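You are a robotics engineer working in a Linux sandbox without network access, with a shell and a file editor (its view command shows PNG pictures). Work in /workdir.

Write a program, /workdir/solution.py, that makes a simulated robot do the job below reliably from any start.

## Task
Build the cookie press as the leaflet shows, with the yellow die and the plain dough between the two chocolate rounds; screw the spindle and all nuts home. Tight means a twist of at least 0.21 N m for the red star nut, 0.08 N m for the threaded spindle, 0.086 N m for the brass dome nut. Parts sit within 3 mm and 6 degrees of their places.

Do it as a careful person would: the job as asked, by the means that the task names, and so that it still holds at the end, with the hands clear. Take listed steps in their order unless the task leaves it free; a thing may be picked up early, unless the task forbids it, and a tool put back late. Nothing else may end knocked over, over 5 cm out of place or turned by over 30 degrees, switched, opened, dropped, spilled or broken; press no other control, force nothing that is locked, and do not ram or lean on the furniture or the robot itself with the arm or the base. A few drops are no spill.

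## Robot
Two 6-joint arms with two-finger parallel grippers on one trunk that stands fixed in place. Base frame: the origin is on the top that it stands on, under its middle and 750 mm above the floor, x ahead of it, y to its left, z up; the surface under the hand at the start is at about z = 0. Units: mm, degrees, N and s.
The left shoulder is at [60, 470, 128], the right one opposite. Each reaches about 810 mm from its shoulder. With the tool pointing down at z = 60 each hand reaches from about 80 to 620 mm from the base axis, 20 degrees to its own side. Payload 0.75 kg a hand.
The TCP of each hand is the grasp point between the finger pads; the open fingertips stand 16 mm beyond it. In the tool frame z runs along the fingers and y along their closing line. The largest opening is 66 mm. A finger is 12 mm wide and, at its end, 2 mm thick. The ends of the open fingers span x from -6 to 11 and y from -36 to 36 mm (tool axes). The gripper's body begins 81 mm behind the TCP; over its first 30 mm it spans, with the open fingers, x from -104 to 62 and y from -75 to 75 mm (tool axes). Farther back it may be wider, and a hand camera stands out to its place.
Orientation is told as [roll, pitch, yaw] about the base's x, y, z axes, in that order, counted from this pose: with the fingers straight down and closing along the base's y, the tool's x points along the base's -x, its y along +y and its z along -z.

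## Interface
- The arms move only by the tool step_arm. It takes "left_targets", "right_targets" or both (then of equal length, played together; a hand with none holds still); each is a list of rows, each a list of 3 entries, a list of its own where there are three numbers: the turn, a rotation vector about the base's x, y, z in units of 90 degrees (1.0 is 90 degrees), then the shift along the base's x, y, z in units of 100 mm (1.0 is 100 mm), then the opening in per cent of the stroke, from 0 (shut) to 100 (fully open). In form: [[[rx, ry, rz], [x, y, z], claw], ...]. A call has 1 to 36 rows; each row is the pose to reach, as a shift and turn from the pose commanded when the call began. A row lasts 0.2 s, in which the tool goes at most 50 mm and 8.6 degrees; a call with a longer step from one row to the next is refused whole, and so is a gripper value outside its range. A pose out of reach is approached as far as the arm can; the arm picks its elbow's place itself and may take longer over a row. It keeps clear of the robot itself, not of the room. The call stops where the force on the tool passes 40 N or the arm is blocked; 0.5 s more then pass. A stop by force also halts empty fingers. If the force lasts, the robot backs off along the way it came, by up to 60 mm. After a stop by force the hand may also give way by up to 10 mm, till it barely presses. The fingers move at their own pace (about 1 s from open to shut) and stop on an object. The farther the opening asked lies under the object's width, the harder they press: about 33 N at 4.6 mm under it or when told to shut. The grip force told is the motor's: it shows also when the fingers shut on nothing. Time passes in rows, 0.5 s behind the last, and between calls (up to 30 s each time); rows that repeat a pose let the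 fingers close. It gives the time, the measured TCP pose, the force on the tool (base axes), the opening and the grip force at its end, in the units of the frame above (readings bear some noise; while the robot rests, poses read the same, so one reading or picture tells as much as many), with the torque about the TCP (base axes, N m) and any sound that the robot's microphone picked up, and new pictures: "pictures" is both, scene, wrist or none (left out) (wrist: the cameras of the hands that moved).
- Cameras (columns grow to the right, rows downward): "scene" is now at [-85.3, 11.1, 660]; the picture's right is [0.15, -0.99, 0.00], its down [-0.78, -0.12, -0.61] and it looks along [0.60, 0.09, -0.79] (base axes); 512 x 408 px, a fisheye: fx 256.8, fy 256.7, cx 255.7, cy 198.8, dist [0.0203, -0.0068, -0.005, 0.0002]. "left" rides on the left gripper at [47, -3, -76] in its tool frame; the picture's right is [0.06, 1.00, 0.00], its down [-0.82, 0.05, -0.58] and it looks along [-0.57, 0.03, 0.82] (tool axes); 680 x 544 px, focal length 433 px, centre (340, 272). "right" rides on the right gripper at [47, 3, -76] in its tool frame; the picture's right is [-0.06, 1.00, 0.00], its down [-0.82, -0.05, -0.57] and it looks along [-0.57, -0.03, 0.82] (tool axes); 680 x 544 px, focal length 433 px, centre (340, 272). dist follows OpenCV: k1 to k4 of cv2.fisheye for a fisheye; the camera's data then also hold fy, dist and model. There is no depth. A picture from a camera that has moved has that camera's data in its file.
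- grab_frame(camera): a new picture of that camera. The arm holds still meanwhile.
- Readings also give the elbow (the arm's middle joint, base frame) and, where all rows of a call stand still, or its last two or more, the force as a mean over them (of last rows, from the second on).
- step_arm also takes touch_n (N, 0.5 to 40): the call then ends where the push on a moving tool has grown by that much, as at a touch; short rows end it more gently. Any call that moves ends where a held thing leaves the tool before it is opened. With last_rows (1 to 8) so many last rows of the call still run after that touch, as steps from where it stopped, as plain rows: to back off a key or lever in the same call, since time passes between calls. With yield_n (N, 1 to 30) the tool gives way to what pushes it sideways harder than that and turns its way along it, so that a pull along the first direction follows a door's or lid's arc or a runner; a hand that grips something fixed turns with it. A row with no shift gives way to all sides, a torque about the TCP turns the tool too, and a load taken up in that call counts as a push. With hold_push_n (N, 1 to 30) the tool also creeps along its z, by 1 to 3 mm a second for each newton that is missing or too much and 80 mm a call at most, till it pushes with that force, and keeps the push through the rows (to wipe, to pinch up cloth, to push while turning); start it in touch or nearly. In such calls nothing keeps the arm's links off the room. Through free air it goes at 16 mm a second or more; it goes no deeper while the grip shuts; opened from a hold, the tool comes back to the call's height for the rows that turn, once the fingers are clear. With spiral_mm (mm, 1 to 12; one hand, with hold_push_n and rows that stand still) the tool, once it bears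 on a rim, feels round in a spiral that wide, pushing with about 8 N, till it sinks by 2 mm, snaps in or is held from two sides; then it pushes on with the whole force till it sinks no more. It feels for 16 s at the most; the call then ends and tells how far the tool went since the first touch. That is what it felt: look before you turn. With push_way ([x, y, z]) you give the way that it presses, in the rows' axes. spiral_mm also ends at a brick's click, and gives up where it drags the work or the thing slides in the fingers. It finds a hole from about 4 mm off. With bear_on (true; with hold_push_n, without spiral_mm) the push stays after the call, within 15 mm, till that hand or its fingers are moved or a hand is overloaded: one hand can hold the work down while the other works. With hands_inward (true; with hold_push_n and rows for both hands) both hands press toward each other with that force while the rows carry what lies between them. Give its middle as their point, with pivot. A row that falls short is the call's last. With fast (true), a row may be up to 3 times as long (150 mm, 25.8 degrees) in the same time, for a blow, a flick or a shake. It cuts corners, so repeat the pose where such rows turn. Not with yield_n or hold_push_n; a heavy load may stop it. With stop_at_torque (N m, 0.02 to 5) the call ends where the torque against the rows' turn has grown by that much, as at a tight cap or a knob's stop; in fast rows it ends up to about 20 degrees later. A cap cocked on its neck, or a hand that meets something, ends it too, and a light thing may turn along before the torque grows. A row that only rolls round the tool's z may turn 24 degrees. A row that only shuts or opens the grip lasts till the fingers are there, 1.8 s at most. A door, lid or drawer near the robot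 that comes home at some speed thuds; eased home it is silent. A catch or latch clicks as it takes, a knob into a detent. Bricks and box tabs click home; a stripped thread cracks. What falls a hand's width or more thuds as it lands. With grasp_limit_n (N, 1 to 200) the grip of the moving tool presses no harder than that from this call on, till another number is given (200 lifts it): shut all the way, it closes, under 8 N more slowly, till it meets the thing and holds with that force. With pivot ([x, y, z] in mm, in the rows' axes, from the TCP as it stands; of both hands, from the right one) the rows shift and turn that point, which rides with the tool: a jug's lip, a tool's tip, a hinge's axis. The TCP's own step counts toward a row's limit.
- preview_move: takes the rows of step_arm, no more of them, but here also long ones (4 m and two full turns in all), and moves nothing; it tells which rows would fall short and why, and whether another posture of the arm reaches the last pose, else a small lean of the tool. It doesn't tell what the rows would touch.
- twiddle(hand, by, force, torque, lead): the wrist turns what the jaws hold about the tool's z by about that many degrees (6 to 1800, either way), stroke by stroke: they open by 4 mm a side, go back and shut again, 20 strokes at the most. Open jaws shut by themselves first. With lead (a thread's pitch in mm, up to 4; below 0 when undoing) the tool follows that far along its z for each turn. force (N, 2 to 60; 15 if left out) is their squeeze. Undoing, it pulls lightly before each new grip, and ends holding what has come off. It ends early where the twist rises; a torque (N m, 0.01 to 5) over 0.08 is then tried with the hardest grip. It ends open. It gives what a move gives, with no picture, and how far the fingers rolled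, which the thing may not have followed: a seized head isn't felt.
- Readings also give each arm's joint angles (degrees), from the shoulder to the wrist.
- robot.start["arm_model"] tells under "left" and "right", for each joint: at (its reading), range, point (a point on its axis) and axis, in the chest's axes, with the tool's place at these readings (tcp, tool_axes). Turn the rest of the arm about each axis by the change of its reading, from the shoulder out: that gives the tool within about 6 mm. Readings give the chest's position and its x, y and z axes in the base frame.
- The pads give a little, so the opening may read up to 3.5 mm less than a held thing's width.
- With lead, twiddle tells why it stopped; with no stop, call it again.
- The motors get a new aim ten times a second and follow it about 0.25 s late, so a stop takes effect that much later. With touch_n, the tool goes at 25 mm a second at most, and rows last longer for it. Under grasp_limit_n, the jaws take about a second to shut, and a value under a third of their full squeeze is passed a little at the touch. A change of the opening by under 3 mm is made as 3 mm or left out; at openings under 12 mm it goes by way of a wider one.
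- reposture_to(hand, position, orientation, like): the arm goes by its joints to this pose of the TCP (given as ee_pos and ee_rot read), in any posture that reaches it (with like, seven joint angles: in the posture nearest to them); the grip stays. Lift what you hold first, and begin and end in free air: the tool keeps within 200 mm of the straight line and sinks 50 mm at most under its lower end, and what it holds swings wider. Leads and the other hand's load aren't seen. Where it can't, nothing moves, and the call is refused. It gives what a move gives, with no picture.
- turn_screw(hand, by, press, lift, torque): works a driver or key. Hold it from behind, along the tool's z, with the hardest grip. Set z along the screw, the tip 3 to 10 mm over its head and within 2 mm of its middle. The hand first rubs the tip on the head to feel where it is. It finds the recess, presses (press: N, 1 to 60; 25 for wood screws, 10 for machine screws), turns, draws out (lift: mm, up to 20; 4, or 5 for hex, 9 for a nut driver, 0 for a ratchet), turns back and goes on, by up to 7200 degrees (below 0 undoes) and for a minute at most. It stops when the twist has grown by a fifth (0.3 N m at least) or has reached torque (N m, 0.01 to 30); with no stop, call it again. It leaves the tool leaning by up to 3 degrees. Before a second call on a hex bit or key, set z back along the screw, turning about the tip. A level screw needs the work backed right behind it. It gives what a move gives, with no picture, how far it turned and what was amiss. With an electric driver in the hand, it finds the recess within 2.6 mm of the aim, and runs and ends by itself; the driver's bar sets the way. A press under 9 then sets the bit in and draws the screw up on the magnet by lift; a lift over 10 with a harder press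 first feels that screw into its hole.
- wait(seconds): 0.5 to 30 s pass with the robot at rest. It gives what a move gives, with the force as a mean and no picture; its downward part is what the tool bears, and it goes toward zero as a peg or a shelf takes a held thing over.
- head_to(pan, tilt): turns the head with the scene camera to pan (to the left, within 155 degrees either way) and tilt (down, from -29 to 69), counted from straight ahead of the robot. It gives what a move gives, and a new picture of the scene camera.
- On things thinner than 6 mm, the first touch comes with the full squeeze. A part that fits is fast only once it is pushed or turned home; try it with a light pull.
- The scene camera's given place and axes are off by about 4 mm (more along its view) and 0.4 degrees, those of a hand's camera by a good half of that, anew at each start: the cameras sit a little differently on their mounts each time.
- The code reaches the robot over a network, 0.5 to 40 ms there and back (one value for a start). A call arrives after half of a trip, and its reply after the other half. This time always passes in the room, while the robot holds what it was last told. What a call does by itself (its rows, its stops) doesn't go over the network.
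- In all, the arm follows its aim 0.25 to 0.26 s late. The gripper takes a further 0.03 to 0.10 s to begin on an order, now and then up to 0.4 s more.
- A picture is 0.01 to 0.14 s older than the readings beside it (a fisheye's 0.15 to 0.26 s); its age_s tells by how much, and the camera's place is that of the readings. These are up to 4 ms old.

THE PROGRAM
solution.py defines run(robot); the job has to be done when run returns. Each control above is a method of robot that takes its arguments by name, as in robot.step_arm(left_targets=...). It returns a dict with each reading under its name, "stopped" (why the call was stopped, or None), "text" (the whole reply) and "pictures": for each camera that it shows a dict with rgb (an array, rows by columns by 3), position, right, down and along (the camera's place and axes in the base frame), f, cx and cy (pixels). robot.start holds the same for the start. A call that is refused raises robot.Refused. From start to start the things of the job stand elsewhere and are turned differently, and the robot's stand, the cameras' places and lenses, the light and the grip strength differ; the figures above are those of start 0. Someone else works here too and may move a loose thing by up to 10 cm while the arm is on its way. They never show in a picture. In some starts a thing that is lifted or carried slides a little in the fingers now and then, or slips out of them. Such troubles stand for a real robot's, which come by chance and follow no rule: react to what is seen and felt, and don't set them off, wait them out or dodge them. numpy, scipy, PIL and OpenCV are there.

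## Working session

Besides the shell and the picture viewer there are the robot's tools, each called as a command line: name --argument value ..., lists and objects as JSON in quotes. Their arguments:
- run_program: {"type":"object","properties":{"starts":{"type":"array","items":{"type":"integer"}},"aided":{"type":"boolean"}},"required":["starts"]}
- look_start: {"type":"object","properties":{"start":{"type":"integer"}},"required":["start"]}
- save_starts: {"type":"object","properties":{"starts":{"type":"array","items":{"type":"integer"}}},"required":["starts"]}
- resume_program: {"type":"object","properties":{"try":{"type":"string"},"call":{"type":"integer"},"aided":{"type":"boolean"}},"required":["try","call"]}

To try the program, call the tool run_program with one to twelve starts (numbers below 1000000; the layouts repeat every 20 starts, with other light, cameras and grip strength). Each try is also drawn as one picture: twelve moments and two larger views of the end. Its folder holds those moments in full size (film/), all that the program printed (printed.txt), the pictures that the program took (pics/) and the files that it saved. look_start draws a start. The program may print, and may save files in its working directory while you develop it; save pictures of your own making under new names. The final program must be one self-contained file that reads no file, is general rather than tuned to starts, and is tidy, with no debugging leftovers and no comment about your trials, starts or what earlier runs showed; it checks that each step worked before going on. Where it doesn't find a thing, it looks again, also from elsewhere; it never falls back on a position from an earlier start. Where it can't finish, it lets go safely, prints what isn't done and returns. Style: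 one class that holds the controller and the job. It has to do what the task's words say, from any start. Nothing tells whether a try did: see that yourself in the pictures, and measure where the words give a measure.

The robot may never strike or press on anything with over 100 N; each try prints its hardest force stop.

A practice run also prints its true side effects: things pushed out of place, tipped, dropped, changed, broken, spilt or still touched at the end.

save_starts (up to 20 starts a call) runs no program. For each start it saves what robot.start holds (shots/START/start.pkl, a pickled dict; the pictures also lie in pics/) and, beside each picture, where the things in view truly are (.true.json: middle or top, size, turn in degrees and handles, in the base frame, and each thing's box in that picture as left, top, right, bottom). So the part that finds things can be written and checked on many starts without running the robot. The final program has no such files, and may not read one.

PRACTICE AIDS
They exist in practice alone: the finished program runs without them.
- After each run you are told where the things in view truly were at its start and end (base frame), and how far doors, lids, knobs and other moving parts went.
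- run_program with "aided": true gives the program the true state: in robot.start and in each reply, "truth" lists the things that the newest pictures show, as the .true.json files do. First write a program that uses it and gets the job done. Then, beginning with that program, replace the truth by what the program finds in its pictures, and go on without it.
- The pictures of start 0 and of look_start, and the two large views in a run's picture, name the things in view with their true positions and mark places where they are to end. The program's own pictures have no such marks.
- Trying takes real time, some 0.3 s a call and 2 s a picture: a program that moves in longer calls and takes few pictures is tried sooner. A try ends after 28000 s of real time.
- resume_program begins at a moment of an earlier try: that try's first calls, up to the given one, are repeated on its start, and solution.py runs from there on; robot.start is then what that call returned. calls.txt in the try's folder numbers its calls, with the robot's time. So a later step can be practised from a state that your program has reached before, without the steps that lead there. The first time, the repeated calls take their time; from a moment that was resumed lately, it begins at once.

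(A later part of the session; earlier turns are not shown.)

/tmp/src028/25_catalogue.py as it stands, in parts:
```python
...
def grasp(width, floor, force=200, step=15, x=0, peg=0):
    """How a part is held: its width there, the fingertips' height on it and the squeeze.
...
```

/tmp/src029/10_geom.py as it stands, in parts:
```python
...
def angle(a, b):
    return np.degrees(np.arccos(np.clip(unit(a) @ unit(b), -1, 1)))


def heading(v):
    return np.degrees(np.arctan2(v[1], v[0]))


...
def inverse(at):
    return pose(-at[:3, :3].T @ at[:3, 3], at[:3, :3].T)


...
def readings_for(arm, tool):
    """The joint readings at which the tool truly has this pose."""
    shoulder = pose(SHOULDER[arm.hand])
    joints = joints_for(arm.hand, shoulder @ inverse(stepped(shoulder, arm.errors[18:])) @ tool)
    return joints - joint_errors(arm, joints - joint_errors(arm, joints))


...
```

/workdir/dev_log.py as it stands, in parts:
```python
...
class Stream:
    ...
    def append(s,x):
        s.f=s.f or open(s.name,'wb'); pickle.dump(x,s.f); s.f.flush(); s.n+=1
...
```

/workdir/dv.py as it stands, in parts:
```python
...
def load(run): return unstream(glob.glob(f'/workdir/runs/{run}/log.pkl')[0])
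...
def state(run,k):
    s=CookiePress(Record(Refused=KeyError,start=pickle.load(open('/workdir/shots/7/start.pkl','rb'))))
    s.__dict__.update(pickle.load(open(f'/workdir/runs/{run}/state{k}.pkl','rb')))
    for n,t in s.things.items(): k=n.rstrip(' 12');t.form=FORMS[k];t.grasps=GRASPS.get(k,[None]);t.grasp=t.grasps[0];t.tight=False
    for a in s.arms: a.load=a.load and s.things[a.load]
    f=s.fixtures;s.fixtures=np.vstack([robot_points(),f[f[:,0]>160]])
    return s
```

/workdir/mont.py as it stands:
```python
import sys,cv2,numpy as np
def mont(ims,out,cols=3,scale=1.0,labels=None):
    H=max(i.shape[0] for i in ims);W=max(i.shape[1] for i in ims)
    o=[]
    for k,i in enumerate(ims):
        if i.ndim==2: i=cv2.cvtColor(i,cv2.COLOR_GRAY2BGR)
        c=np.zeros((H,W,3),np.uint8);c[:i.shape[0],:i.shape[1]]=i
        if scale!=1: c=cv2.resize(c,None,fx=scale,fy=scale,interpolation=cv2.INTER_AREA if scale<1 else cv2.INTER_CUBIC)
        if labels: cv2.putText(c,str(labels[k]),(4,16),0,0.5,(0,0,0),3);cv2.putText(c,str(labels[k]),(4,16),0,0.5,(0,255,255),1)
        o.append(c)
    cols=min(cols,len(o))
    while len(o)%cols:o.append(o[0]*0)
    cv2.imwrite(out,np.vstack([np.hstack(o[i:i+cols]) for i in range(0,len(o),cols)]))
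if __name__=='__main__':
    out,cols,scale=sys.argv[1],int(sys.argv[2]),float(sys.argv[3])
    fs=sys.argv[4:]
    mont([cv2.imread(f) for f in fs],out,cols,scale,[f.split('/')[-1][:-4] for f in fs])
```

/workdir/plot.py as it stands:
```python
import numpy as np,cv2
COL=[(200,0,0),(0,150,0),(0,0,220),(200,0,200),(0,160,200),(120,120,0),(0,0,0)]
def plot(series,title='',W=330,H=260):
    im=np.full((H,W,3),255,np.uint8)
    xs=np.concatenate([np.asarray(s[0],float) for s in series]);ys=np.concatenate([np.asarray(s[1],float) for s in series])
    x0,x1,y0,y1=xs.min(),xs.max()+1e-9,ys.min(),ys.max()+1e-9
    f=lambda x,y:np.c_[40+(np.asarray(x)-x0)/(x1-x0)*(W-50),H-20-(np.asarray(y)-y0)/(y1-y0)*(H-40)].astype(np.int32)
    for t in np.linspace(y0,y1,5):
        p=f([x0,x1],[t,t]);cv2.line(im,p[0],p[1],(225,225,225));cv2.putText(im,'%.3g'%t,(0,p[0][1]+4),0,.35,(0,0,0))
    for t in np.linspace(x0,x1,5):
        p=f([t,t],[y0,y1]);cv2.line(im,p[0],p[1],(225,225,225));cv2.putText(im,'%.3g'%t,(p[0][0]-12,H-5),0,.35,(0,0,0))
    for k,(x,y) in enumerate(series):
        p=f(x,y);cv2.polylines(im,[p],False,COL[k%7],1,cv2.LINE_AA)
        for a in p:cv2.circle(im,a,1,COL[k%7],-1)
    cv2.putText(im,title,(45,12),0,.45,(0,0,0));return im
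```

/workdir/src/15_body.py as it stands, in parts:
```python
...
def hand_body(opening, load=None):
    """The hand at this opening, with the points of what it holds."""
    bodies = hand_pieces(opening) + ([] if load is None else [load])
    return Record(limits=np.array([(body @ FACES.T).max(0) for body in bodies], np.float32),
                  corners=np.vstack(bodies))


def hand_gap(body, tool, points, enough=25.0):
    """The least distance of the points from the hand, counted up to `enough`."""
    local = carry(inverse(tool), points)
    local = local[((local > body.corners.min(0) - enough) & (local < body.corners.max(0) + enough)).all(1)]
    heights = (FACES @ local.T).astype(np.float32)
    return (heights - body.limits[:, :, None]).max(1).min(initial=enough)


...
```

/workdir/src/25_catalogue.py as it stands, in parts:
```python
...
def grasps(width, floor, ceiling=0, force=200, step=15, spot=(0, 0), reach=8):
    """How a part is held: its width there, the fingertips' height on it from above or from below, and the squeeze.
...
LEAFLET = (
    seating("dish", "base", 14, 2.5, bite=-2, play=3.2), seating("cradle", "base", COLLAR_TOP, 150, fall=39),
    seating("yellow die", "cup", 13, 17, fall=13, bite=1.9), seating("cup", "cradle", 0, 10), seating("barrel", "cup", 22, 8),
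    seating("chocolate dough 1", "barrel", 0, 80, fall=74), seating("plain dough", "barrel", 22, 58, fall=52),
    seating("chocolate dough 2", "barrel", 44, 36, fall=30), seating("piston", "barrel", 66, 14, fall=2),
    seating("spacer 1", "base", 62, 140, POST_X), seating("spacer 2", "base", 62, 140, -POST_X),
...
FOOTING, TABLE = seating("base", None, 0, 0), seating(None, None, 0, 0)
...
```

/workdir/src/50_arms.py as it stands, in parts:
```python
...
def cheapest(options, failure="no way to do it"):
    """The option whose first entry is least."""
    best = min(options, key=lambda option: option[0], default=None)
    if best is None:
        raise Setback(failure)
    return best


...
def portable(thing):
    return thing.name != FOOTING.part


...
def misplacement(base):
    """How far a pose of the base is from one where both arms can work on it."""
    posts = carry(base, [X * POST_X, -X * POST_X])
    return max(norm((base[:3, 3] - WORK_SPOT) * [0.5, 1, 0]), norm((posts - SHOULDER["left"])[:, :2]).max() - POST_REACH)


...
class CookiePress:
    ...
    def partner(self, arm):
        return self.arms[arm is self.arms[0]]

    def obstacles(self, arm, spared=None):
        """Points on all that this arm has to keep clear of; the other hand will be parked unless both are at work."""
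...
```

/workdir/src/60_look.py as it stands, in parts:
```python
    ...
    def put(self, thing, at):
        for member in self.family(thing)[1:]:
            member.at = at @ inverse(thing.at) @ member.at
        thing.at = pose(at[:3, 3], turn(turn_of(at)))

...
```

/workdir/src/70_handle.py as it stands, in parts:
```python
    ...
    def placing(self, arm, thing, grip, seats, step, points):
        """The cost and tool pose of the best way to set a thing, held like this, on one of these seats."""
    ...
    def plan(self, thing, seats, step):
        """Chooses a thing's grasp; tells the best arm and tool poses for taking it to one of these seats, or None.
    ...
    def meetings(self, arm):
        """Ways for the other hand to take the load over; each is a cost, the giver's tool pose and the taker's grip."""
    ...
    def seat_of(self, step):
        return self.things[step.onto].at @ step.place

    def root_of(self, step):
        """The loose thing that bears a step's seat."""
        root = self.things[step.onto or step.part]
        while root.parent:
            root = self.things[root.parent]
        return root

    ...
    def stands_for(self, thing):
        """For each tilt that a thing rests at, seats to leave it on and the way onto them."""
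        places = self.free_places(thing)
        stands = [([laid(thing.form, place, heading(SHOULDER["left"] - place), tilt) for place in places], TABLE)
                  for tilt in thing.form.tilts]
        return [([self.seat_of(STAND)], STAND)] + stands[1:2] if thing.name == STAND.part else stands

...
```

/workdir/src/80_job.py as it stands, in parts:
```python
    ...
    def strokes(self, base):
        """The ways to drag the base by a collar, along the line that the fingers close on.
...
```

```bash
cd /workdir && cat src/80_job.py src/90_run.py; cat dv.py; cat dev_log.py; cat mk.py; ls exp
```

```text
    # ---- the job

    def build(self):
        """Does the whole job, or as much of it as can be done, and clears the hands."""
        jobs = [(self.fit_part, step) for step in LEAFLET]
        for index in (1, 0):  # the dish may lie in the base's way until it is fitted
            jobs.insert(index, (self.fetch_base, FOOTING))
        try:
            self.survey()
            while jobs:
                dbg_state(self, ([k for k, x in enumerate(LEAFLET) if x is jobs[0][1]] + [-1])[0])
                self.persist(*jobs[0])
                del jobs[0]
            print("The cookie press is built.")
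        except (Failure, self.robot.Refused) as trouble:
            print(f"Gave up: {trouble}. Not in place: {', '.join(step.part for _, step in jobs if step.onto)}.")
        dbg_state(self, "end")
        self.withdraw()

    def withdraw(self):
        for _ in range(3):
            try:
                self.free_hands()
                for arm in self.arms:
                    if not arm.parked:
                        self.park(arm)
                return
            except self.troubles as trouble:
                print(f"The hands are not yet clear: {trouble}.")

    def fetch_base(self, step):
        """Drags the base, stroke by stroke, to where both arms can work on it."""
        base = self.things[step.part]
        for _ in range(6):
            dbg("base", base.at[:3, 3], heading(base.at[:3, 0]), misplacement(base.at))
            if misplacement(base.at) < 14:
                return
            strokes = [stroke for stroke in self.strokes(base) if misplacement(stroke[-1]) < misplacement(base.at) - 6]
            if not strokes and misplacement(base.at) < 50:
                return
            _, arm, tool, shift, end = cheapest(strokes, "the base cannot be dragged")
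            dbg("stroke", round(_), arm.hand, readings_for(arm, tool).round(), shift, end[:3, 3], heading(end[:3, 0]))
            self.grip(arm, base, tool)
            start = arm.tool
            self.feel(arm, moved(start, shift), Z * 8, 12, unit(shift), press=70)
            end = moved(end, (offset(arm.tool, start)[:3] - shift) * [1, 1, 0])
            self.let_go(arm, 24, 70)
            self.put(base, end)
            self.hunt(base)
        raise Setback("the base does not come to the work spot")

    def strokes(self, base):
        """The ways to drag the base by a collar, along the line that the fingers close on.

        Each is a cost, an arm, the tool's first pose, its shift and the base's last pose.
        """
        hand, slab = hand_body(base.grasp.width + 20), hand_body(0, base.form.skin)
        slab.limits = slab.limits[-1:]
        around = [self.obstacles(arm, base) for arm in self.arms]
        for x, veer in product((POST_X, -POST_X), range(-72, 73, 8)):
            way = turn(Z * veer) @ unit((WORK_SPOT - base.at[:3, 3]) * [1, 1, 0])
            poses = list(trail(base.at, x, way))
            gaps = np.array([hand_gap(slab, at, around[0], 10) for at in poses])
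            scrapes = np.maximum.accumulate(np.minimum(gaps[0] + np.arange(len(poses)), 10) - gaps)
            costs = [misplacement(at) for at in poses] + scrapes + scrapes ** 2 / 4
            for (arm, points), pitch, skew in product(zip(self.arms, around), (-54, -62, -70), (-102, -90, -78, 78, 90, 102)):
                tool = pose(carry(base.at, X * x), turn(Z * (heading(way) + skew))) @ grip_pose(base.grasp, pitch)
                risk = 0.0
                for index in range(costs.argmin() + 1):
                    tools = [backed(moved(tool, 10 * index * way), back) for back in (0, 35, 70)]
                    stations = [readings_for(arm, at) for at in tools]
                    room = min(map(joint_room, stations))
                    gap = room > 0 and min(*(3 * hand_gap(hand, inverse(poses[index]) @ at, base.form.skin) for at in tools),
                                           *(arm_gap(arm, hand, joints, points) for joints in stations))
                    if gap < 7:
                        break
                    risk = max(risk, 20 / (room + 3) + 80 / gap + abs(abs(skew) - 90) / 5)
                    if index > 1:
                        yield costs[index] + risk, arm, tool, 10 * index * way, poses[index]

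    def persist(self, action, step, in_doubt=False):
        """Tries a step again and again, sorting things out in between."""
        for _ in range(6):
            try:
                if not (in_doubt and self.recover(step)):
                    action(step)
                return
            except self.troubles as setback:
                dbg("SETBACK", step.part, setback)
                trouble, in_doubt = setback, True
        raise Failure(trouble)

    def recover(self, step):
        """Frees the hands and finds a step's things again; tells whether the step is done after all."""
        self.free_hands()
        root = self.root_of(step)
        self.locate(root)
        if toppled(root):
            with suppress(Failure):  # the part may be hidden under it
                self.verify(step)
            self.hand_on(root)
        return step.onto and self.verify(step)

    def verify(self, step):
        """Finds a step's part again and sees to what was fitted in it before; tells whether it is in its place."""
        thing = self.things[step.part]
        seat, thing.parent = self.seat_for(thing, step), None
        near = norm((thing.at - seat)[:2, 3]) < 40
        self.locate(thing, (), [moved(seat, Z * rise) for rise in np.arange(0, step.entry, 9) if near])
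        for earlier in takewhile(lambda other: other is not step, LEAFLET):
            if earlier.onto == step.part:
                self.persist(self.fit_part, earlier, in_doubt=True)
        return self.accept(thing, step)

    def free_hands(self):
        for arm in sorted(self.arms, key=lambda arm: bool(arm.load)):
            self.relax(arm)
            if arm.load and self.draw_out(arm):
                self.put_down(arm, sorted(self.stands_for(arm.load), key=lambda stand: stand[1] is STAND))
            elif arm.load:
                self.let_go(arm)
            elif arm.opening < OPEN and not arm.parked:
                self.set_fingers(arm, arm.width + 8)
                if hand_gap(hand_body(OPEN), arm.tool, self.obstacles(arm)) < 5:
                    self.glide(arm, backed(arm.tool, 35), 12)

    def accept(self, thing, step):
        """Counts a part as fitted if it is on its seat, and tight if it has to be; tells whether it is."""
        if self.within(thing, step, 3.5, 12 if thing.grasp.soft else 6) and (thing.tight or not step.thread):
            thing.parent = step.onto
        return thing.parent is not None

    def fit_part(self, step):
        thing = self.things[step.part]
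        if toppled(self.root_of(step)):
            raise Setback(f"the {step.onto} is not upright")
        if step.fall and self.within(thing, step, step.fall, 30):
            arm = self.coax(thing, step)
        else:
            self.review(thing)
            arm = self.bring(thing, step)
            if step.thread:
                self.screw(arm, step)
            self.let_go(arm)
        self.put(thing, self.seat_for(thing, step))
        if not (self.inspect(thing, self.look(arm)) and self.accept(thing, step)):
            raise Setback(f"the {thing.name} is not on its seat")

    def coax(self, thing, step):
        """Rubs the shut fingertips on the high side of a part that has stuck on its way down."""
        top = thing.form.skin[thing.form.skin[:, 2] > thing.form.height - 0.5]
        top = top[np.abs(norm(top[:, :2]) - min(thing.form.radius, 30)) < 2]
        spot = max(carry(thing.at, top * [0.85, 0.85, 1]), key=lambda point: point[2])
        tools = [tool_pose(spot, 0, pitch, yaw) @ pose(-Z * 16) for pitch in (0, -20, -40) for yaw in range(0, 360, 15)]
        checks = [(hand_body(0), rise, 0) for rise in (0, 30)]
        _, tool, arm = cheapest((*self.stance(arm, tools, checks, self.obstacles(arm, thing)), arm) for arm in self.arms)
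        if tool is None:
            raise Setback(f"the {thing.name} is stuck out of reach")
        arm.opening = 0
        self.travel(arm, moved(tool, Z * 30))
        self.feel(arm, moved(tool, -Z * 4), Z * 16, 4, press=2)
        for radius in (3, 5):
            self.stir(arm, Z * 16, radius)
        self.relax(arm)
        self.glide(arm, moved(tool, Z * 30), 10)
        return arm

    def screw(self, arm, step):
        """Screws the held part on, stroke by stroke, until the twist beyond its free running is ample."""
        dbg_state(self, step.part)
        thing, (pitch, tight) = arm.load, step.thread
        low, high = self.roll_limit(arm, -4), self.roll_limit(arm, 4)
        if high - low < 150:
            raise Setback(f"there is no room to turn the {thing.name}")
        self.relax(arm)
        ample = 1.5 * tight + 0.07
        stride = min(ROLL_STEP, 65 * ample)
        twists, places, share = [], [carry(arm.tool, Z * 13)], 1.0
        for _ in range(int((step.entry / pitch + 2) * 360 / stride)):
            if arm.joints[5] > high - 5:
                self.regrip(arm, step, np.mean(places[-10:], 0), low)
            twists.append(self.wind(arm, np.clip(stride * (1.1 - share), 3, min(stride, high - arm.joints[5])), pitch))
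            places.append(carry(arm.tool, Z * 13))
            share = (twists[-1] - np.clip(np.median(twists), 0.05, 0.18)) / ample
            if share > 1:
                thing.tight = self.within(thing, step, 5, 8)
                dbg_tight(self, arm, step)
                return
        raise Setback(f"the {thing.name} does not get tight")

    def roll_limit(self, arm, stride):
        """The farthest that the wrist can roll this way."""
        joints, body = arm.joints.copy(), hand_body(OPEN)
        while joints[5] * np.sign(stride) < JOINT_HIGH[5] - 5 and arm_gap(arm, body, joints, self.fixtures) > 20:
            joints[5] += stride
        return joints[5]

    def wind(self, arm, degrees, pitch):
        """Turns the load along its thread, pressing lightly and giving way sideways; tells the twist felt."""
        give = (self.reply[arm.hand + "_ft_force"] - Z * 2) * [0.06, 0.06, 0.12]
        tool = righted(moved(arm.tool, give - Z * pitch * degrees / 360), -Z, Z * 13)
        self.play((arm, [readings_for(arm, spun(tool, degrees))]), leading=False, fast=True)
        dbg_roll(self, arm)
        if abs(arm.width - arm.load.grasp.width) > 5:
            arm.load = None
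            raise Setback("the fingers have come off the part")
        return self.reply[arm.hand + "_ft_torque"][2]

    def regrip(self, arm, step, place, limit):
        """Lets a part on its thread go, rolls the wrist back above it and takes hold of it again."""
        thing, hold = arm.load, arm.load.grasp
        height = max(thing.at[2, 3], self.seat_of(step)[2, 3]) + grip_pose(hold, 0)[2, 3]
        tool = pose(np.r_[place[:2], height], swing(arm.tool[:3, 2], -Z) @ arm.tool[:3, :3])
        tool = spun(tool, -hold.step * ((arm.joints[5] - limit) // hold.step))
        self.let_go(arm, 18, 22)
        self.play((arm, np.linspace(arm.joints, readings_for(arm, backed(tool, 22)), 16)[1:]), fast=True)
        self.close_on(arm, thing, tool)



def run(robot):
    CookiePress(robot).build()
import sys,glob,pickle,os,time
sys.path.insert(0,'/workdir')
from mont import mont
from plot import plot
for _f in sorted(glob.glob('/workdir/src/*.py'))[:0]: pass
exec(compile(''.join(open(f).read() for f in sorted(glob.glob('/workdir/src/*.py'))),'/workdir/solution.py','exec'))
np.set_printoptions(suppress=True,precision=2,linewidth=200)
dbg=print
def unstream(p):
    f=open(p,'rb');out=[]
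    try:
        while True: out.append(pickle.load(f))
    except Exception: pass
    return out[0] if isinstance(out[0],list) else out
def load(run): return unstream(glob.glob(f'/workdir/runs/{run}/log.pkl')[0])
def full(r):
    r=dict(r)
    if r.get('pictures'): r['pictures']={k:dict(v,rgb=cv2.imdecode(np.frombuffer(v['rgb'],'u1'),1)) for k,v in r['pictures'].items()}
    return r
def cal(n):
    V,P,T=pickle.load(open(f'/tmp/cal{n}.pkl','rb'))
    for v in V: v.free=np.ones(v.rgb.shape[:2],'u1')
    for v in V[:2]: v.arm.cast=colour_cast([u for u in V[:20] if u.arm is v.arm])
    for v in V: r=v.rgb;develop(orient(v));v.rgb=r
    return V,P,T
NS=(1,2,4,5,7,8,9,14,15,16)
def crop(v,c,mm,S=300,items=(),others=()):
    c=np.asarray(c,float);p=project(v,c);k=S/(mm*v.focal/carry(inverse(v.camera),c)[2])
    im=cv2.warpAffine(np.ascontiguousarray(v.rgb[...,::-1]),np.c_[-k*np.eye(2),S/2+k*p],(S,S),flags=cv2.INTER_CUBIC)
    for form,at in items:
        e=visible_edges(v,form,at,[o for o in list(items)+list(others) if o[1] is not at])
        for q,o in zip(S/2-(e.pixels-p)*k,e.outline): cv2.circle(im,(q*16).astype(int),12,(255,0,255) if o else (0,0,255),-1,cv2.LINE_AA,4)
    return im
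def nearest(V,c,r=15):
    c=np.asarray(c,float);pts=c+grid((-r,r),(-r,r),(0,))
    return sorted([v for v in V if in_sight(v,pts,()).all()],key=lambda v:norm(v.camera[:3,3]-c))
SPIN={1:(382,225,23,115),2:(446,281,23,32),4:(357,328,22,90),7:(430,330,53,-90),16:(456,509,12,89),0:(398,506,12,0)}
DOME={1:(452,-341,21),2:(442,-211,21),5:(407,-163,21),16:(471,-241,21)}
KEY={'base':'base','dish':'dish','cradle':'cradle','cup':'cup','yellow fl':'yellow die','barrel':'barrel','choc':'chocolate dough','plain':'plain dough','piston':'piston','spacer':'spacer','bridge':'bridge','star nut':'star nut','hand grip':'hand grip'}
def truth_items(T):
    return [(k,pose(t['centre'][:2]+t['foot_top_z'][:1],turn(Z*t['yaw'])),t.get('tilt',0)) for t in T for s,k in KEY.items() if s in t['name']]
def overlay(v,items):
    im=np.ascontiguousarray(v.rgb[...,::-1])
    for form,at in items:
        e=visible_edges(v,form,at,[o for o in items if o[1] is not at])
        for q,o in zip(e.pixels,e.outline): cv2.circle(im,(q*16).astype(int),12,(255,0,255) if o else (0,0,255),-1,cv2.LINE_AA,4)
    return im
def truth(n,T):
    G=pickle.load(open('/tmp/gt.pkl','rb'))[n]
    return [(k,G@a,t) for k,a,t in truth_items(T)]
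def fits(run): return unstream(f'/workdir/runs/{run}/fits.pkl')
def fviews(log,f):
    V=[]
    for call,h,cam,tool,cast,free in f[6]:
        r=full(log[call][2]);p=r['pictures'][h]
        v=Record(arm=Record(hand=h,errors=np.zeros(24),cast=cast),joints=np.zeros(6),mount=pose(),rgb=p['rgb'],focal=p['f'],centre=np.array([p['cx'],p['cy']])-.5,width=r[h+'_gripper_width'],call=call)
        v.free=cv2.imdecode(free,0);develop(v);v.rgb=p['rgb'];v.camera,v.tool,v.free=cam,tool,cv2.imdecode(free,0);v.joints=joints_for(h,tool_pose(r[h+'_ee_pos'],*r[h+'_ee_rot']));V.append(v)
    return V
FORM=lambda n:FORMS[n.rstrip(' 12')]
def show(specs,out='v/a.png',cols=4,S=400,mm=None):
    ims=[];L=[]
    for run,name,lo,hi in specs:
        log=load(run)
        for f in fits(run):
            if f[1].startswith(name) and lo<=f[0]<=hi:
                fm=FORM(f[1])
                for v in fviews(log,f):
                    ims.append(crop(v,middle_of(fm,f[3]),mm or 2.8*np.hypot(fm.radius,fm.height/2),S,[(fm,f[3])],[(FORM(k),a) for k,a in f[5].items() if k!=f[1]]));L.append(f'{run[-2:]} {v.call} {f[1]} {f[4]:.2f}')
    mont(ims,out,cols,labels=L)
def state(run,k):
    s=CookiePress(Record(Refused=KeyError,start=pickle.load(open('/workdir/shots/7/start.pkl','rb'))))
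    s.__dict__.update(pickle.load(open(f'/workdir/runs/{run}/state{k}.pkl','rb')))
    for n,t in s.things.items(): k=n.rstrip(' 12');t.form=FORMS[k];t.grasps=GRASPS.get(k,[None]);t.grasp=t.grasps[0];t.tight=False
    for a in s.arms: a.load=a.load and s.things[a.load]
    f=s.fixtures;s.fixtures=np.vstack([robot_points(),f[f[:,0]>160]])
    return s


# ---- development only
import pickle, time, traceback, builtins
class Stream:
    def __init__(s,n): s.name=n; s.f=None; s.n=0
    def append(s,x):
        s.f=s.f or open(s.name,'wb'); pickle.dump(x,s.f); s.f.flush(); s.n+=1
    def __len__(s): return s.n
class Logged:
    def __init__(s, robot):
        s.robot=robot; s.start=robot.start; s.Refused=robot.Refused; s.log=Stream('log.pkl'); s.log.append(('start',{},s.slim(robot.start))); s.f=open('log.txt','w'); s.t=robot.start['time_s']
    def slim(s,r):
        r=dict(r)
        if r.get('pictures'):
            r['pictures']={k:dict(v,rgb=cv2.imencode('.png',v['rgb'])[1].tobytes()) for k,v in r['pictures'].items()}
        return r
    def __getattr__(s,n):
        def f(**k):
            if s.t>s.limit or s.t>3300: raise RuntimeError('step takes too long')
            try: r=getattr(s.robot,n)(**k)
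            except s.Refused as e:
                s.log.append((n,k,'Refused: '+str(e))); raise
            s.log.append((n,k,s.slim(r))); s.t=r.get('time_s',s.t)
            odd=[l for l in r.get('text','').splitlines() if not l.startswith(('left','right','chest','head','time','truth'))]
            if odd: dbg('ODD',odd)
            return r
        return f
    t=0;limit=1e9
def dbg(*a):
    builtins.print('[%d %.0fs]'%(len(ROBOT.log)-1,ROBOT.t),*a,file=ROBOT.f,flush=True)
import os
FITS=Stream('fits.pkl')
def dbg_skip(*a): pass
def dbg_fit(s,thing,views,score,at):
    n=len(ROBOT.log)-1
    dbg('fit',thing.name,round(score,2),offset(at,thing.at),at[:3,3])
    FITS.append((n,thing.name,thing.at,at,score,{k:t.at for k,t in s.things.items()},[(v.call,v.arm.hand,v.camera,v.tool,v.arm.cast,cv2.imencode('.png',v.free)[1]) for v in views]))
def dbg_state(s,k):
    ROBOT.limit=ROBOT.t+520
    d={a:b for a,b in s.__dict__.items() if a not in('robot','reply','troubles')}
    d['things']={n:Record(**dict(t.__dict__,form=None,grasp=None)) for n,t in s.things.items()}
    d['arms']=[Record(**dict(a.__dict__,load=a.load and a.load.name)) for a in s.arms]
    pickle.dump(d,open('state%s.pkl'%k,'wb'));dbg('STATE',k,'call',len(ROBOT.log)-1)
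def restore(s,blob):
    import base64,zlib
    s.__dict__.update(pickle.loads(zlib.decompress(base64.b85decode(blob))))
    for n,t in s.things.items(): k=n.rstrip(' 12');t.form=FORMS[k];t.grasps=GRASPS.get(k,[None]);t.grasp=t.grasps[0];t.__dict__.setdefault('tight',False)
    for a in s.arms: a.load=a.load and s.things[a.load];a.__dict__.setdefault('pressed',0.)
    s.note(s.reply)
_vf=CookiePress.view_from
def _view_from(s,arm):
    v=_vf(s,arm);v.call=len(ROBOT.log)-1;return v
CookiePress.view_from=_view_from
def run(robot):
    global ROBOT
    np.set_printoptions(suppress=True,precision=2,linewidth=200)
    ROBOT=Logged(robot)
    try: main(ROBOT)
    except Exception: dbg("".join(l for l in traceback.format_exc().splitlines(True) if not l.startswith("    "))); builtins.print(traceback.format_exc()[-80:])
    import resource; dbg('END cpu',round(time.process_time()),'MB',resource.getrusage(0).ru_maxrss//1024)
def dbg_more(): pass
def dbg_roll(s,arm):
    r=s.reply;h=arm.hand
    t=[(x['centre'],x['yaw'],x['tilt']) for x in r.get('truth') or [] if ('nut' in x['name'] or 'spindle' in x['name']) and norm(np.array(x['centre'][:2])-arm.tool[:2,3])<25]
    dbg('  roll q6 %.0f'%arm.joints[5],carry(arm.tool,Z*16).round(1),np.degrees(arm.tool[:2,2]).round(1),r[h+'_ft_force'],'T',r[h+'_ft_torque'][2],arm.width,*t)
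def dbg_tight(s,arm,step):
    dbg('TIGHT',step.part,arm.load.at[2,3]-s.seat_of(step)[2,3])
    if PROBE and s.reply.get('truth') and step.part in ('spindle','dome nut'):
        def yaw():
            r=ROBOT.grab_frame(camera='scene');return [(x['name'][-7:],x['centre'][2],x['yaw']) for x in r.get('truth') or [] if 'spindle' in x['name'] or 'dome' in x['name'] or 'hand' in x['name']]
        dbg('PROBE before',yaw())
        s.regrip(arm,step,carry(arm.tool,Z*13),arm.joints[5]-50 if arm.joints[5]>0 else arm.joints[5]-1)
        dbg('PROBE after',yaw());T=[]
        for _ in range(10):
            T.append(s.wind(arm,2,0))
            if T[-1]>.26: break
        dbg('PROBE',T,yaw())
PROBE=False
# python mk.py LAST [run_dir:STATE[:LAST][:snippet.py] ...]  dev build: fresh starts run steps -1..LAST; resumed ones pick the saved state that matches the arms
import sys,os,zlib,base64,re
s='def steps(s,a,b):\n    for k in range(a,b+1):\n        dbg_state(s,k)\n        s.fetch_base() if k<0 else s.fit_part(LEAFLET[k])\n    dbg_state(s,b+1)\n'
if 'def persist' in open('src/80_job.py').read(): s=s.replace('s.fetch_base() if k<0 else s.fit_part(LEAFLET[k])','s.persist(s.fetch_base,FOOTING) if k<0 else s.persist(s.fit_part,LEAFLET[k])')
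s+='def main(robot):\n    s=CookiePress(robot)\n'
for a in sys.argv[2:]:
    d,k,*rest=a.split(':');d='runs/'+d
    line=re.findall(r'\[(\d+) (\d+)s\] STATE %s call'%k,open(d+'/log.txt').read())[-1];print(d,k,'call',line[0],'(add the resumed calls)' ,'t',line[1])
    s+='    if abs(robot.start["time_s"]-%s)<9:\n'%line[1]
    s+='        restore(s,%r)\n'%base64.b85encode(zlib.compress(open(f'{d}/state{k}.pkl','rb').read())).decode()
    if len(rest)>1: s+=''.join('        '+l for l in open(rest[1]))
    else: s+=f'        steps(s,{k},{rest[0] if rest else 16})\n'
    s+='        return\n'
s+=f'    assert robot.start["time_s"]<1,robot.start["time_s"]\n    '+('s.build()\n    if not s.things["piston"].parent and s.things["cradle"].parent: steps(s,9,16)\n' if sys.argv[1]=='16' else f's.survey()\n    steps(s,-1,{sys.argv[1]})\n')
open('/tmp/main.py','w').write(s);os.system('python build.py /tmp/main.py')
band.py
base.py
basemove.py
cen.py
cen2.py
chain.py
close.py
collect.py
det.py
dims.py
drift.py
dry.py
feas.py
feas2.py
fric.py
gauge.py
kin.py
mast.py
mkcal.py
rand.py
resurvey.py
sc1.py
sc2.py
scenefit.py
slide.py
sv.py
tiny.py
top.py
tw.py
```

```bash
cd /workdir; cat exp/chain.py; echo ------; cat exp/rand.py; echo ------; cat exp/resurvey.py; ls runs | tail -30; df -h /workdir /tmp | cat; nproc; free -m
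```

```text
import dv
from dv import *
dv.dbg=lambda *a:0
def chain_plan(s,th,st):
    txt=''
    def d(p): g=inverse(th.at)@p.pick;return '%s%d/%d'%(p.arm.hand[0],round(angle(g[:3,2],-Z)),th.grasp.opening)
    for _ in range(3):
        p=s.plan(th,[s.seat_of(st)],st)
        if p: return txt+d(p)
        q=next(filter(None,(s.plan(th,*x) for x in s.stands_for(th))),None)
        if not q: break
        txt+=d(q);s.put(th,q.place@inverse(q.pick)@th.at);txt+='>(%d,%d,t%d)>'%(*th.at[:2,3],angle(th.at[:3,2],Z))
    return txt+'NONE'
------
# random displacements / falls: is there a chain of grips?
from exp.chain import *
import copy
RUNS=['028_start11','028_start12','028_start13','028_start26','028_start28','028_start36','027_start20','027_start25','027_start35','027_start29']
def work(job):
    k,fall,seed=job;r=np.random.default_rng(seed*100+k);run=RUNS[seed%len(RUNS)]
    s=state(run,k);st=LEAFLET[k];th=s.things[st.part];f=th.form;t=time.time()
    P=np.vstack([carry(a,g.skin) for g,a in s.others(th)]+[s.fixtures[s.fixtures[:,2]!=10]]);B=s.fixtures[s.fixtures[:,2]==10]
    body=hand_body(0,f.skin);body.limits=body.limits[-1:]
    for _ in range(3000):
        d=turn(Z*r.uniform(0,360))@X*r.uniform(30,200 if fall else 100)
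        at=laid(f,middle_of(f,th.at)*[1,1,0]+d,r.uniform(0,360),max(f.tilts[:2])) if fall else moved(th.at,d)
        at=moved(at,-Z*lowest(f,at))
        on=norm((B-middle_of(f,at))[:,:2]).min()<6
        if on: at=moved(at,Z*10.2)
        elif hand_gap(body,at,B-Z*3)<3: continue
        if hand_gap(body,at,P)>3 and at[0,3]<s.leaflet[:,0].min()+10: break
    s.put(th,at)
    return k,fall,'%s(%d,%d,h%d) '%(run[-2:],*middle_of(f,at)[:2],heading(at[:3,2]))+chain_plan(s,th,st)
from multiprocessing import Pool
J=[(k,fall,seed) for k,fall,n in eval(sys.argv[1]) for seed in range(n)]
R=Pool(2).map(work,J,1)
for key in dict.fromkeys(r[:2] for r in R):
    T=[r[2] for r in R if r[:2]==key]
    print(LEAFLET[key[0]].part,key[1],'moves',[t.count('>')//2 for t in T if 'NONE' not in t],[t for t in T if 'NONE' in t])
------
# replays the survey of runs with the present code; writes runs/RUN/stateR.pkl
import dv
from dv import *
def work(run):
    log=load(run);it=iter(log[1:39]);out=[]
    dv.dbg=lambda *a: out.append(a) if a[0]=='search' and (a[1]=='spindle' or a[2]<.8*FORM(a[1]).clarity) else None
    s=CookiePress(Record(Refused=KeyError,start=full(log[0][2]),step_arm=lambda **k:full(next(it)[2])))
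    try: s.survey()
    except StopIteration: out.append('HUNT')
    d={a:b for a,b in s.__dict__.items() if a not in('robot','reply','troubles')}
    d['things']={n:Record(**dict(t.__dict__,form=None,grasp=None)) for n,t in s.things.items()}
    pickle.dump(d,open(f'runs/{run}/stateR.pkl','wb'))
    return run,out
from multiprocessing import Pool
for r in Pool(2).imap(work,sys.argv[1:]): print(*r)
025_start3
025_start4
025_start5
025_start7
025_start9
026_start22
026_start23
026_start24
026_start27
027_start20
027_start25
027_start29
027_start34
027_start35
027_start43
028_start10
028_start11
028_start12
028_start13
028_start17
028_start26
028_start28
028_start36
029_start18
029_start21
029_start30
029_start37
029_start39
029_start45
029_start54
Filesystem      Size  Used Avail Use% Mounted on
/dev/vda        252G   11G   71G  13% /
/dev/vda        252G   11G   71G  13% /
2
               total        used        free      shared  buff/cache   available
Mem:            3984         293        3754          13         121        3691
Swap:              0           0           0
```

```bash
cd /workdir && sed -i "s/(a\[1\]=='spindle' or a\[2\]<.8\*FORM(a\[1\]).clarity)/(a[1] in ('spindle','dome nut') or a[2]<.8*FORM(a[1]).clarity or a[4]>3)/" exp/resurvey.py && sed -i "s/    return run,out/    return run,round(time.process_time()),out/" exp/resurvey.py && time ./py exp/resurvey.py 029_start37 029_start54 028_start17 029_start18 029_start21 029_start30
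```

```text
029_start37 161 [('search', 'dome nut', np.float64(0.92), array([ 470.83, -334.96,   21.34]), np.float64(0.0), {0: 0.92}), ('search', 'spindle', np.float64(0.43), array([391.42, 484.41,  12.67]), np.float64(80.0), {70: 0.36, 90: 0.41, 80: 0.43})]
029_start54 179 [('search', 'piston', np.float64(0.8), array([ 455.76, -373.62,   21.06]), np.float64(32.0), {90: 0.58, 0: 0.63, 130: 0.63, 30: 0.8}), ('search', 'dome nut', np.float64(0.91), array([ 391.89, -368.58,   21.16]), np.float64(0.0), {0: 0.91}), ('search', 'spindle', np.float64(0.43), array([408.42, 400.51,  13.91]), np.float64(94.0), {70: 0.33, 80: 0.39, 90: 0.43})]
028_start17 268 [('search', 'dome nut', np.float64(0.92), array([ 469.97, -334.67,   21.04]), np.float64(0.0), {0: 0.92}), ('search', 'spindle', np.float64(0.47), array([389.8 , 484.44,  12.8 ]), np.float64(81.0), {80: 0.47})]
029_start18 288 [('search', 'dome nut', np.float64(0.91), array([ 445.79, -190.43,   21.97]), np.float64(0.0), {0: 0.91}), ('search', 'spindle', np.float64(0.49), array([396.66, 301.9 ,  23.44]), np.float64(80.0), {80: 0.49})]
029_start21 374 [('search', 'dome nut', np.float64(0.91), array([ 451.33, -342.91,   21.31]), np.float64(0.0), {0: 0.91}), ('search', 'spindle', np.float64(0.5), array([384.75, 222.44,  22.9 ]), np.float64(80.0), {80: 0.5})]
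029_start30 391 [('search', 'dome nut', np.float64(0.91), array([ 409.99, -300.02,   22.06]), np.float64(0.0), {0: 0.91}), ('search', 'spindle', np.float64(0.52), array([354.1 , 236.67,  23.34]), np.float64(80.0), {80: 0.52})]
real	6m34.165s
user	12m43.264s
sys	0m1.806s
```

```bash
cd /workdir && cat > /tmp/a.py <<'E'
from dv import *
log=load('029_start54')
for i in (0,10,20,38):
    print(i,[(t['name'],t['centre'],t.get('tilt')) for t in log[i][2].get('truth') or [] if 'piston' in t['name']])
E
./py /tmp/a.py; grep "search piston" runs/029_start54/log.txt; ls shots/14 shots/14/pics 2>/dev/null; grep -l piston shots/14/pics/*.true.json | head -1 | xargs python -c "
import json,sys
for t in json.load(open(sys.argv[1])):
    if 'piston' in str(t): print(t)"
```

```text
0 [('white piston', [460.0, -374.0, 20.0], 33)]
10 [('white piston', [460.0, -374.0, 20.0], 33)]
20 [('white piston', [460.0, -374.0, 20.0], 33)]
38 [('white piston', [460.0, -374.0, 20.0], 33)]
[38 77s] search piston 0.8 (array([ 455.76, -373.62,   21.06]), np.float64(32.0))
shots/14:
pics
start.pkl

shots/14/pics:
000_left.json
000_left.png
000_left.true.json
000_right.json
000_right.png
000_right.true.json
000_scene.json
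000_scene.png
000_scene.true.json
```

```bash
cd /workdir; cat > exp/chain.py <<'E'
import dv
from dv import *
dv.dbg=lambda *a:0
def at_pose(arm,tool): arm.tool=tool;arm.joints=readings_for(arm,tool)
def sim_hand_on(s,th):
    def d(p): g=inverse(th.at)@p.pick;return '%s%d/%d'%(p.arm.hand[0],round(angle(g[:3,2],-Z)),th.grasp.opening)
    stands=s.stands_for(th)[:1+th.form.tall]
    q=next(filter(None,(s.plan(th,*x) for x in stands+[([],TABLE)])),None)
    if not q: return 'NONE'
    txt=d(q);grip=inverse(th.at)@q.pick;place=q.place
    if place is None:
        arm=q.arm;other=s.partner(arm);arm.load=th;arm.hold=inverse(grip);arm.width=th.grasp.width;arm.parked=False;other.parked=True
        t=time.time();M=list(s.meetings(arm));arm.load=None;arm.parked=True
        txt+='[%d meetings %.0fs]'%(len(M),time.time()-t)
        if not M: return txt+'NONE'
        c,tool,grip=cheapest(M);th.grasp=th.grasps[0]
        for seats,step in stands:
            place=s.placing(other,th,grip,seats,step,s.obstacles(other,th))[1]
            if place is not None: break
        else: return txt+'noplace NONE'
    s.put(th,place@inverse(grip))
    return txt+'>(%d,%d,t%d)>'%(*th.at[:2,3],angle(th.at[:3,2],Z))
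def chain_plan(s,th,st):
    txt='';root=s.root_of(st)
    for a in s.arms: a.parked=True;a.load=None
    def d(p): g=inverse(th.at)@p.pick;return '%s%d/%d'%(p.arm.hand[0],round(angle(g[:3,2],-Z)),th.grasp.opening)
    for k in range(4):
        p=s.plan(th,[s.seat_of(st)],st)
        if p: return txt+d(p)
        t=root if k==1 and portable(root) else th
        txt+='root'*(t is not th)+sim_hand_on(s,t)
        if 'NONE' in txt: return txt
    return txt+'NONE'
E
cat exp/feas2.py
```

```text
# whole plan (base strokes too) from a survey state: run[:state]
import dv
from dv import *
def work(a):
    run,k=(a+':R').split(':')[:2]
    dv.dbg=lambda *a:0
    s=state(run,k);b=s.things['base'];t=time.time();out=[]
    def drag():
        n=0
        while misplacement(b.at)>=14 and n<6:
            S=[x for x in s.strokes(b) if misplacement(x[-1])<misplacement(b.at)-6]
            if not S: break
            s.put(b,cheapest(S)[-1]);n+=1
        slab=hand_body(0,b.form.skin);slab.limits=slab.limits[-1:]
        out.append('%d:%d,%d,%d g%d'%(n,*b.at[:2,3],heading(b.at[:3,0])%180,hand_gap(slab,b.at,s.obstacles(s.arms[0],b))))
    def d(p): return 'NONE' if not p else '%s%d'%(p.arm.hand[0],round(np.degrees(np.arctan2(-p.grip[0,2],-p.grip[2,2]))))
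    for i,st in enumerate(LEAFLET):
        if i<2: drag()
        th=s.things[st.part];p=s.plan(th,[s.seat_of(st)],st);txt=''
        if not p:
            q=s.plan(th,*s.stands_for(th));txt=d(q)+'>'
            if q: s.put(th,q.place@inverse(q.grip));p=s.plan(th,[s.seat_of(st)],st)
        out.append(txt+d(p));s.put(th,s.seat_of(st));th.parent=st.onto
    return out+['%.0fs'%(time.time()-t)]
from multiprocessing import Pool
N=sys.argv[1:];O=Pool(2).map(work,N,1);print(N)
for k,row in zip(['base','dish','base']+[s.part for s in LEAFLET[1:]]+['t'],zip(*O)): print('%-12s'%k[:12],*['%-18s'%x for x in row])
```

```bash
cd /workdir && cat > exp/feas2.py <<'E'
# whole plan (base strokes too) from a survey state: run[:state]
from exp.chain import *
def work(a):
    run,k=(a+':R').split(':')[:2]
    s=state(run,k);b=s.things['base'];t=time.time();out=[]
    def drag():
        n=0
        while misplacement(b.at)>=14 and n<6:
            S=[x for x in s.strokes(b) if misplacement(x[-1])<misplacement(b.at)-6]
            if not S: break
            s.put(b,cheapest(S)[-1]);n+=1
        slab=hand_body(0,b.form.skin);slab.limits=slab.limits[-1:]
        out.append('%d:%d,%d,%d g%d'%(n,*b.at[:2,3],heading(b.at[:3,0])%180,hand_gap(slab,b.at,s.obstacles(s.arms[0],b))))
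    for i,st in enumerate(LEAFLET):
        if i<2: drag()
        th=s.things[st.part]
        out.append(chain_plan(s,th,st));s.put(th,s.seat_of(st));th.parent=st.onto
    return out+['%.0fs'%(time.time()-t)]
from multiprocessing import Pool
N=sys.argv[1:];O=Pool(2).map(work,N,1);print(N)
for k,row in zip(['base','dish','base']+[s.part for s in LEAFLET[1:]]+['t'],zip(*O)): print('%-12s'%k[:12],*['%-18s'%x for x in row])
E
time ./py exp/feas2.py 029_start37 029_start54 028_start17 029_start18
```

```text
['029_start37', '029_start54', '028_start17', '029_start18']
base         1:168,59,172 g25   1:158,47,158 g13   1:167,59,172 g25   1:171,52,4 g25    
dish         r0/66              r0/66              r0/66              r0/66             
base         0:168,59,172 g25   0:158,47,158 g13   0:167,59,172 g25   0:171,52,4 g25    
cradle       l0/66              l0/66              l0/66              l0/66             
yellow die   r10/59             r10/59             r10/59             r10/59            
cup          r10/66             r0/66              r10/66             r10/66            
barrel       r20/59             r10/59             r20/59             r10/59            
chocolate do r20/50             r20/50             r20/50             r20/50            
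plain dough  r20/50             r20/50             r20/50             r20/50            
chocolate do r20/50             r20/50             r20/50             r20/50            
piston       r20/28             r20/28             r20/28             r20/28            
spacer 1     l10/32             l20/32             l10/32             l10/32            
spacer 2     l0/32              l0/32              l10/32             l10/32            
bridge       l0/46              l0/46              l0/46              l0/46             
star nut 1   l0/42              l0/42              l0/42              l0/42             
star nut 2   l0/42              l0/42              l0/42              l0/42             
spindle      l70/34>(465,287,t0)>l0/41 l50/41>(423,230,t0)>l0/41 l70/34>(463,287,t0)>l0/41 l30/41>(432,283,t0)>l0/41
hand grip    l10/66             l10/66             l10/66             l10/66            
dome nut     r20/39>(350,29,t0)>l0/39 r20/39>(335,45,t0)>l0/39 r20/39>(350,30,t0)>l0/39 r20/39>(350,29,t0)>l0/39
t            30s                24s                34s                31s               
real	1m1.413s
user	1m58.456s
sys	0m0.094s
```

```bash
cd /workdir; python - <<'E'
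s=open('exp/rand.py').read()
s=s.replace("max(f.tilts[:2])) if fall","fall) if fall")
s=s.replace("'moves',[t.count('>')//2 for t in T if 'NONE' not in t]","'moves',[t.count('>')//2 for t in T if 'NONE' not in t],[t for t in T if 'meet' in t and 'NONE' not in t][:1]")
open('exp/rand.py','w').write(s)
E
time ./py exp/rand.py "[(0,180,4),(3,180,4),(12,180,4),(16,180,4),(11,180,4),(3,90,4),(8,128,4)]"
```

```text
dish 180 moves [1, 1, 1, 1] ['11(123,-243,h-164) r170/66[327 meetings 7s]>(335,44,t0)>l0/66'] []
cup 180 moves [1, 1, 1, 1] ['11(272,-161,h-95) r180/66[331 meetings 6s]>(319,60,t0)>l0/66'] []
star nut 1 180 moves [1, 1, 1, 1] ['11(343,367,h68) l170/42[283 meetings 5s]>(335,45,t0)>l0/42'] []
dome nut 180 moves [1, 1, 1, 1] ['11(293,-415,h33) r180/39[272 meetings 5s]>(350,45,t0)>l0/39'] []
bridge 180 moves [1, 1, 1, 1] ['11(265,246,h-175) l180/46[167 meetings 3s]>(350,30,t0)>l0/46'] []
cup 90 moves [0, 0, 0] [] ['13(477,93,h-49) l100/66[136 meetings 3s]noplace NONE']
piston 128 moves [1, 1, 1] ['12(465,-119,h27) r130/52[215 meetings 12s]>(350,44,t0)>l10/28'] ['11(320,-135,h114) l70/28[0 meetings 2s]NONE']
real	2m13.719s
user	4m12.083s
sys	0m0.124s
```

```bash
cd /workdir && cat > /tmp/a.py <<'E'
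from dv import *
for r,n in (('029_start37',17),('028_start17',17),('029_start54',14),('027_start34',14)):
    s=load(r)[0][2];print(r,s['left_ee_pos'],s['right_ee_pos'],[ (t['centre']) for t in s['truth'] if 'base' in t['name']])
for n in range(20):
    s=pickle.load(open(f'shots/{n}/start.pkl','rb'));print(n,s['left_ee_pos'],s['right_ee_pos'])
print([t['name'] for t in load('029_start37')[0][2]['truth']])
print(load('029_start37')[0][2]['truth'][0])
E
./py /tmp/a.py; cat build.py; cat sm lv
```

```text
029_start37 [368.5, 196.3, 222.5] [278.7, -68.6, 272.4] [[380.0, 30.0, 101.0]]
028_start17 [355.3, 220.6, 223.1] [327.5, -128.1, 222.3] [[380.0, 30.0, 101.0]]
029_start54 [273.1, 94.1, 280.6] [263.4, -118.1, 279.3] [[263.0, -20.0, 101.0]]
027_start34 [337.2, 103.1, 222.2] [363.5, -204.7, 223.4] [[263.0, -20.0, 101.0]]
0 [392.4, 359.3, 267.7] [349.5, -41.4, 220.6]
1 [307.5, 175.3, 247.6] [313.9, -160.2, 246.0]
2 [318.1, 153.4, 223.0] [331.1, -119.3, 222.3]
3 [305.6, 178.9, 248.1] [341.9, -79.6, 222.0]
4 [328.9, 323.1, 268.4] [286.2, -24.6, 221.0]
5 [280.3, 217.0, 303.2] [286.9, -18.2, 221.0]
6 [324.5, 138.4, 222.2] [313.5, -163.1, 244.7]
7 [363.1, 314.8, 290.9] [339.3, -92.2, 221.8]
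8 [342.6, 84.5, 221.6] [289.5, -203.9, 300.4]
9 [315.4, 158.8, 222.6] [333.0, -112.5, 222.4]
10 [290.5, 202.9, 282.2] [348.1, -46.2, 220.8]
11 [335.1, 111.3, 242.7] [325.5, -135.6, 243.3]
12 [380.1, 309.5, 248.6] [335.7, -103.5, 221.4]
13 [314.3, 276.4, 275.7] [349.7, -38.3, 220.0]
14 [270.5, 101.6, 279.7] [327.5, -128.6, 221.9]
15 [366.8, 347.0, 224.3] [345.3, -65.2, 221.1]
16 [383.1, 312.8, 261.2] [350.1, -31.8, 220.6]
17 [355.3, 220.6, 223.1] [327.5, -128.1, 222.3]
18 [313.6, 162.8, 222.9] [335.4, -105.0, 221.8]
19 [369.7, 193.8, 221.5] [323.9, -138.2, 221.3]
['cookie press base', 'drip dish', 'cradle plate', 'brass die cup', 'yellow flower die', 'clear press barrel', 'chocolate dough round', 'plain dough round', 'chocolate dough round', 'white piston', 'spacer tube', 'spacer tube', 'press bridge', 'black hand grip', 'red star nut', 'red star nut']
{'name': 'cookie press base', 'centre': [380.0, 30.0, 101.0], 'size': [180.0, 115.0, 202.0], 'yaw': 18.0, 'tilt': 0, 'foot_top_z': [0.0, 202.0]}
import sys,glob
s=''.join(open(f).read() for f in sorted(glob.glob('/workdir/src/*.py')))
if len(sys.argv)>1: s+=open('/workdir/dev_log.py').read()+''.join(open(f).read() for f in sys.argv[1:])
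else: s=''.join(l for l in s.splitlines(True) if not l.strip().startswith('dbg'))
open('/workdir/solution.py','w').write(s)
compile(s,'solution.py','exec')
#!/bin/bash
for d in runs/$1_*; do r=${d#runs/}; echo "== $r $(grep -o '[0-9]*s\] STATE -\?[0-9]\+ ' $d/log.txt | sed 's/s\] STATE /:/' | awk -F: '{printf "%s@%s ",$2+0,$1}')"; ./lv $r | grep "SETBACK\|stops so far\|sound\|crack\|Error\|replanned" | cut -c1-150 | head -${2:-14}; cat $d/printed.txt | tail -2 | cut -c1-100; done
#!/bin/bash
sed -e "s/, /,/g; s/  */ /g; s/\[ /[/g; s/ \]/]/g; s/\.0\([],)]\)/\1/g" runs/$1/log.txt
```

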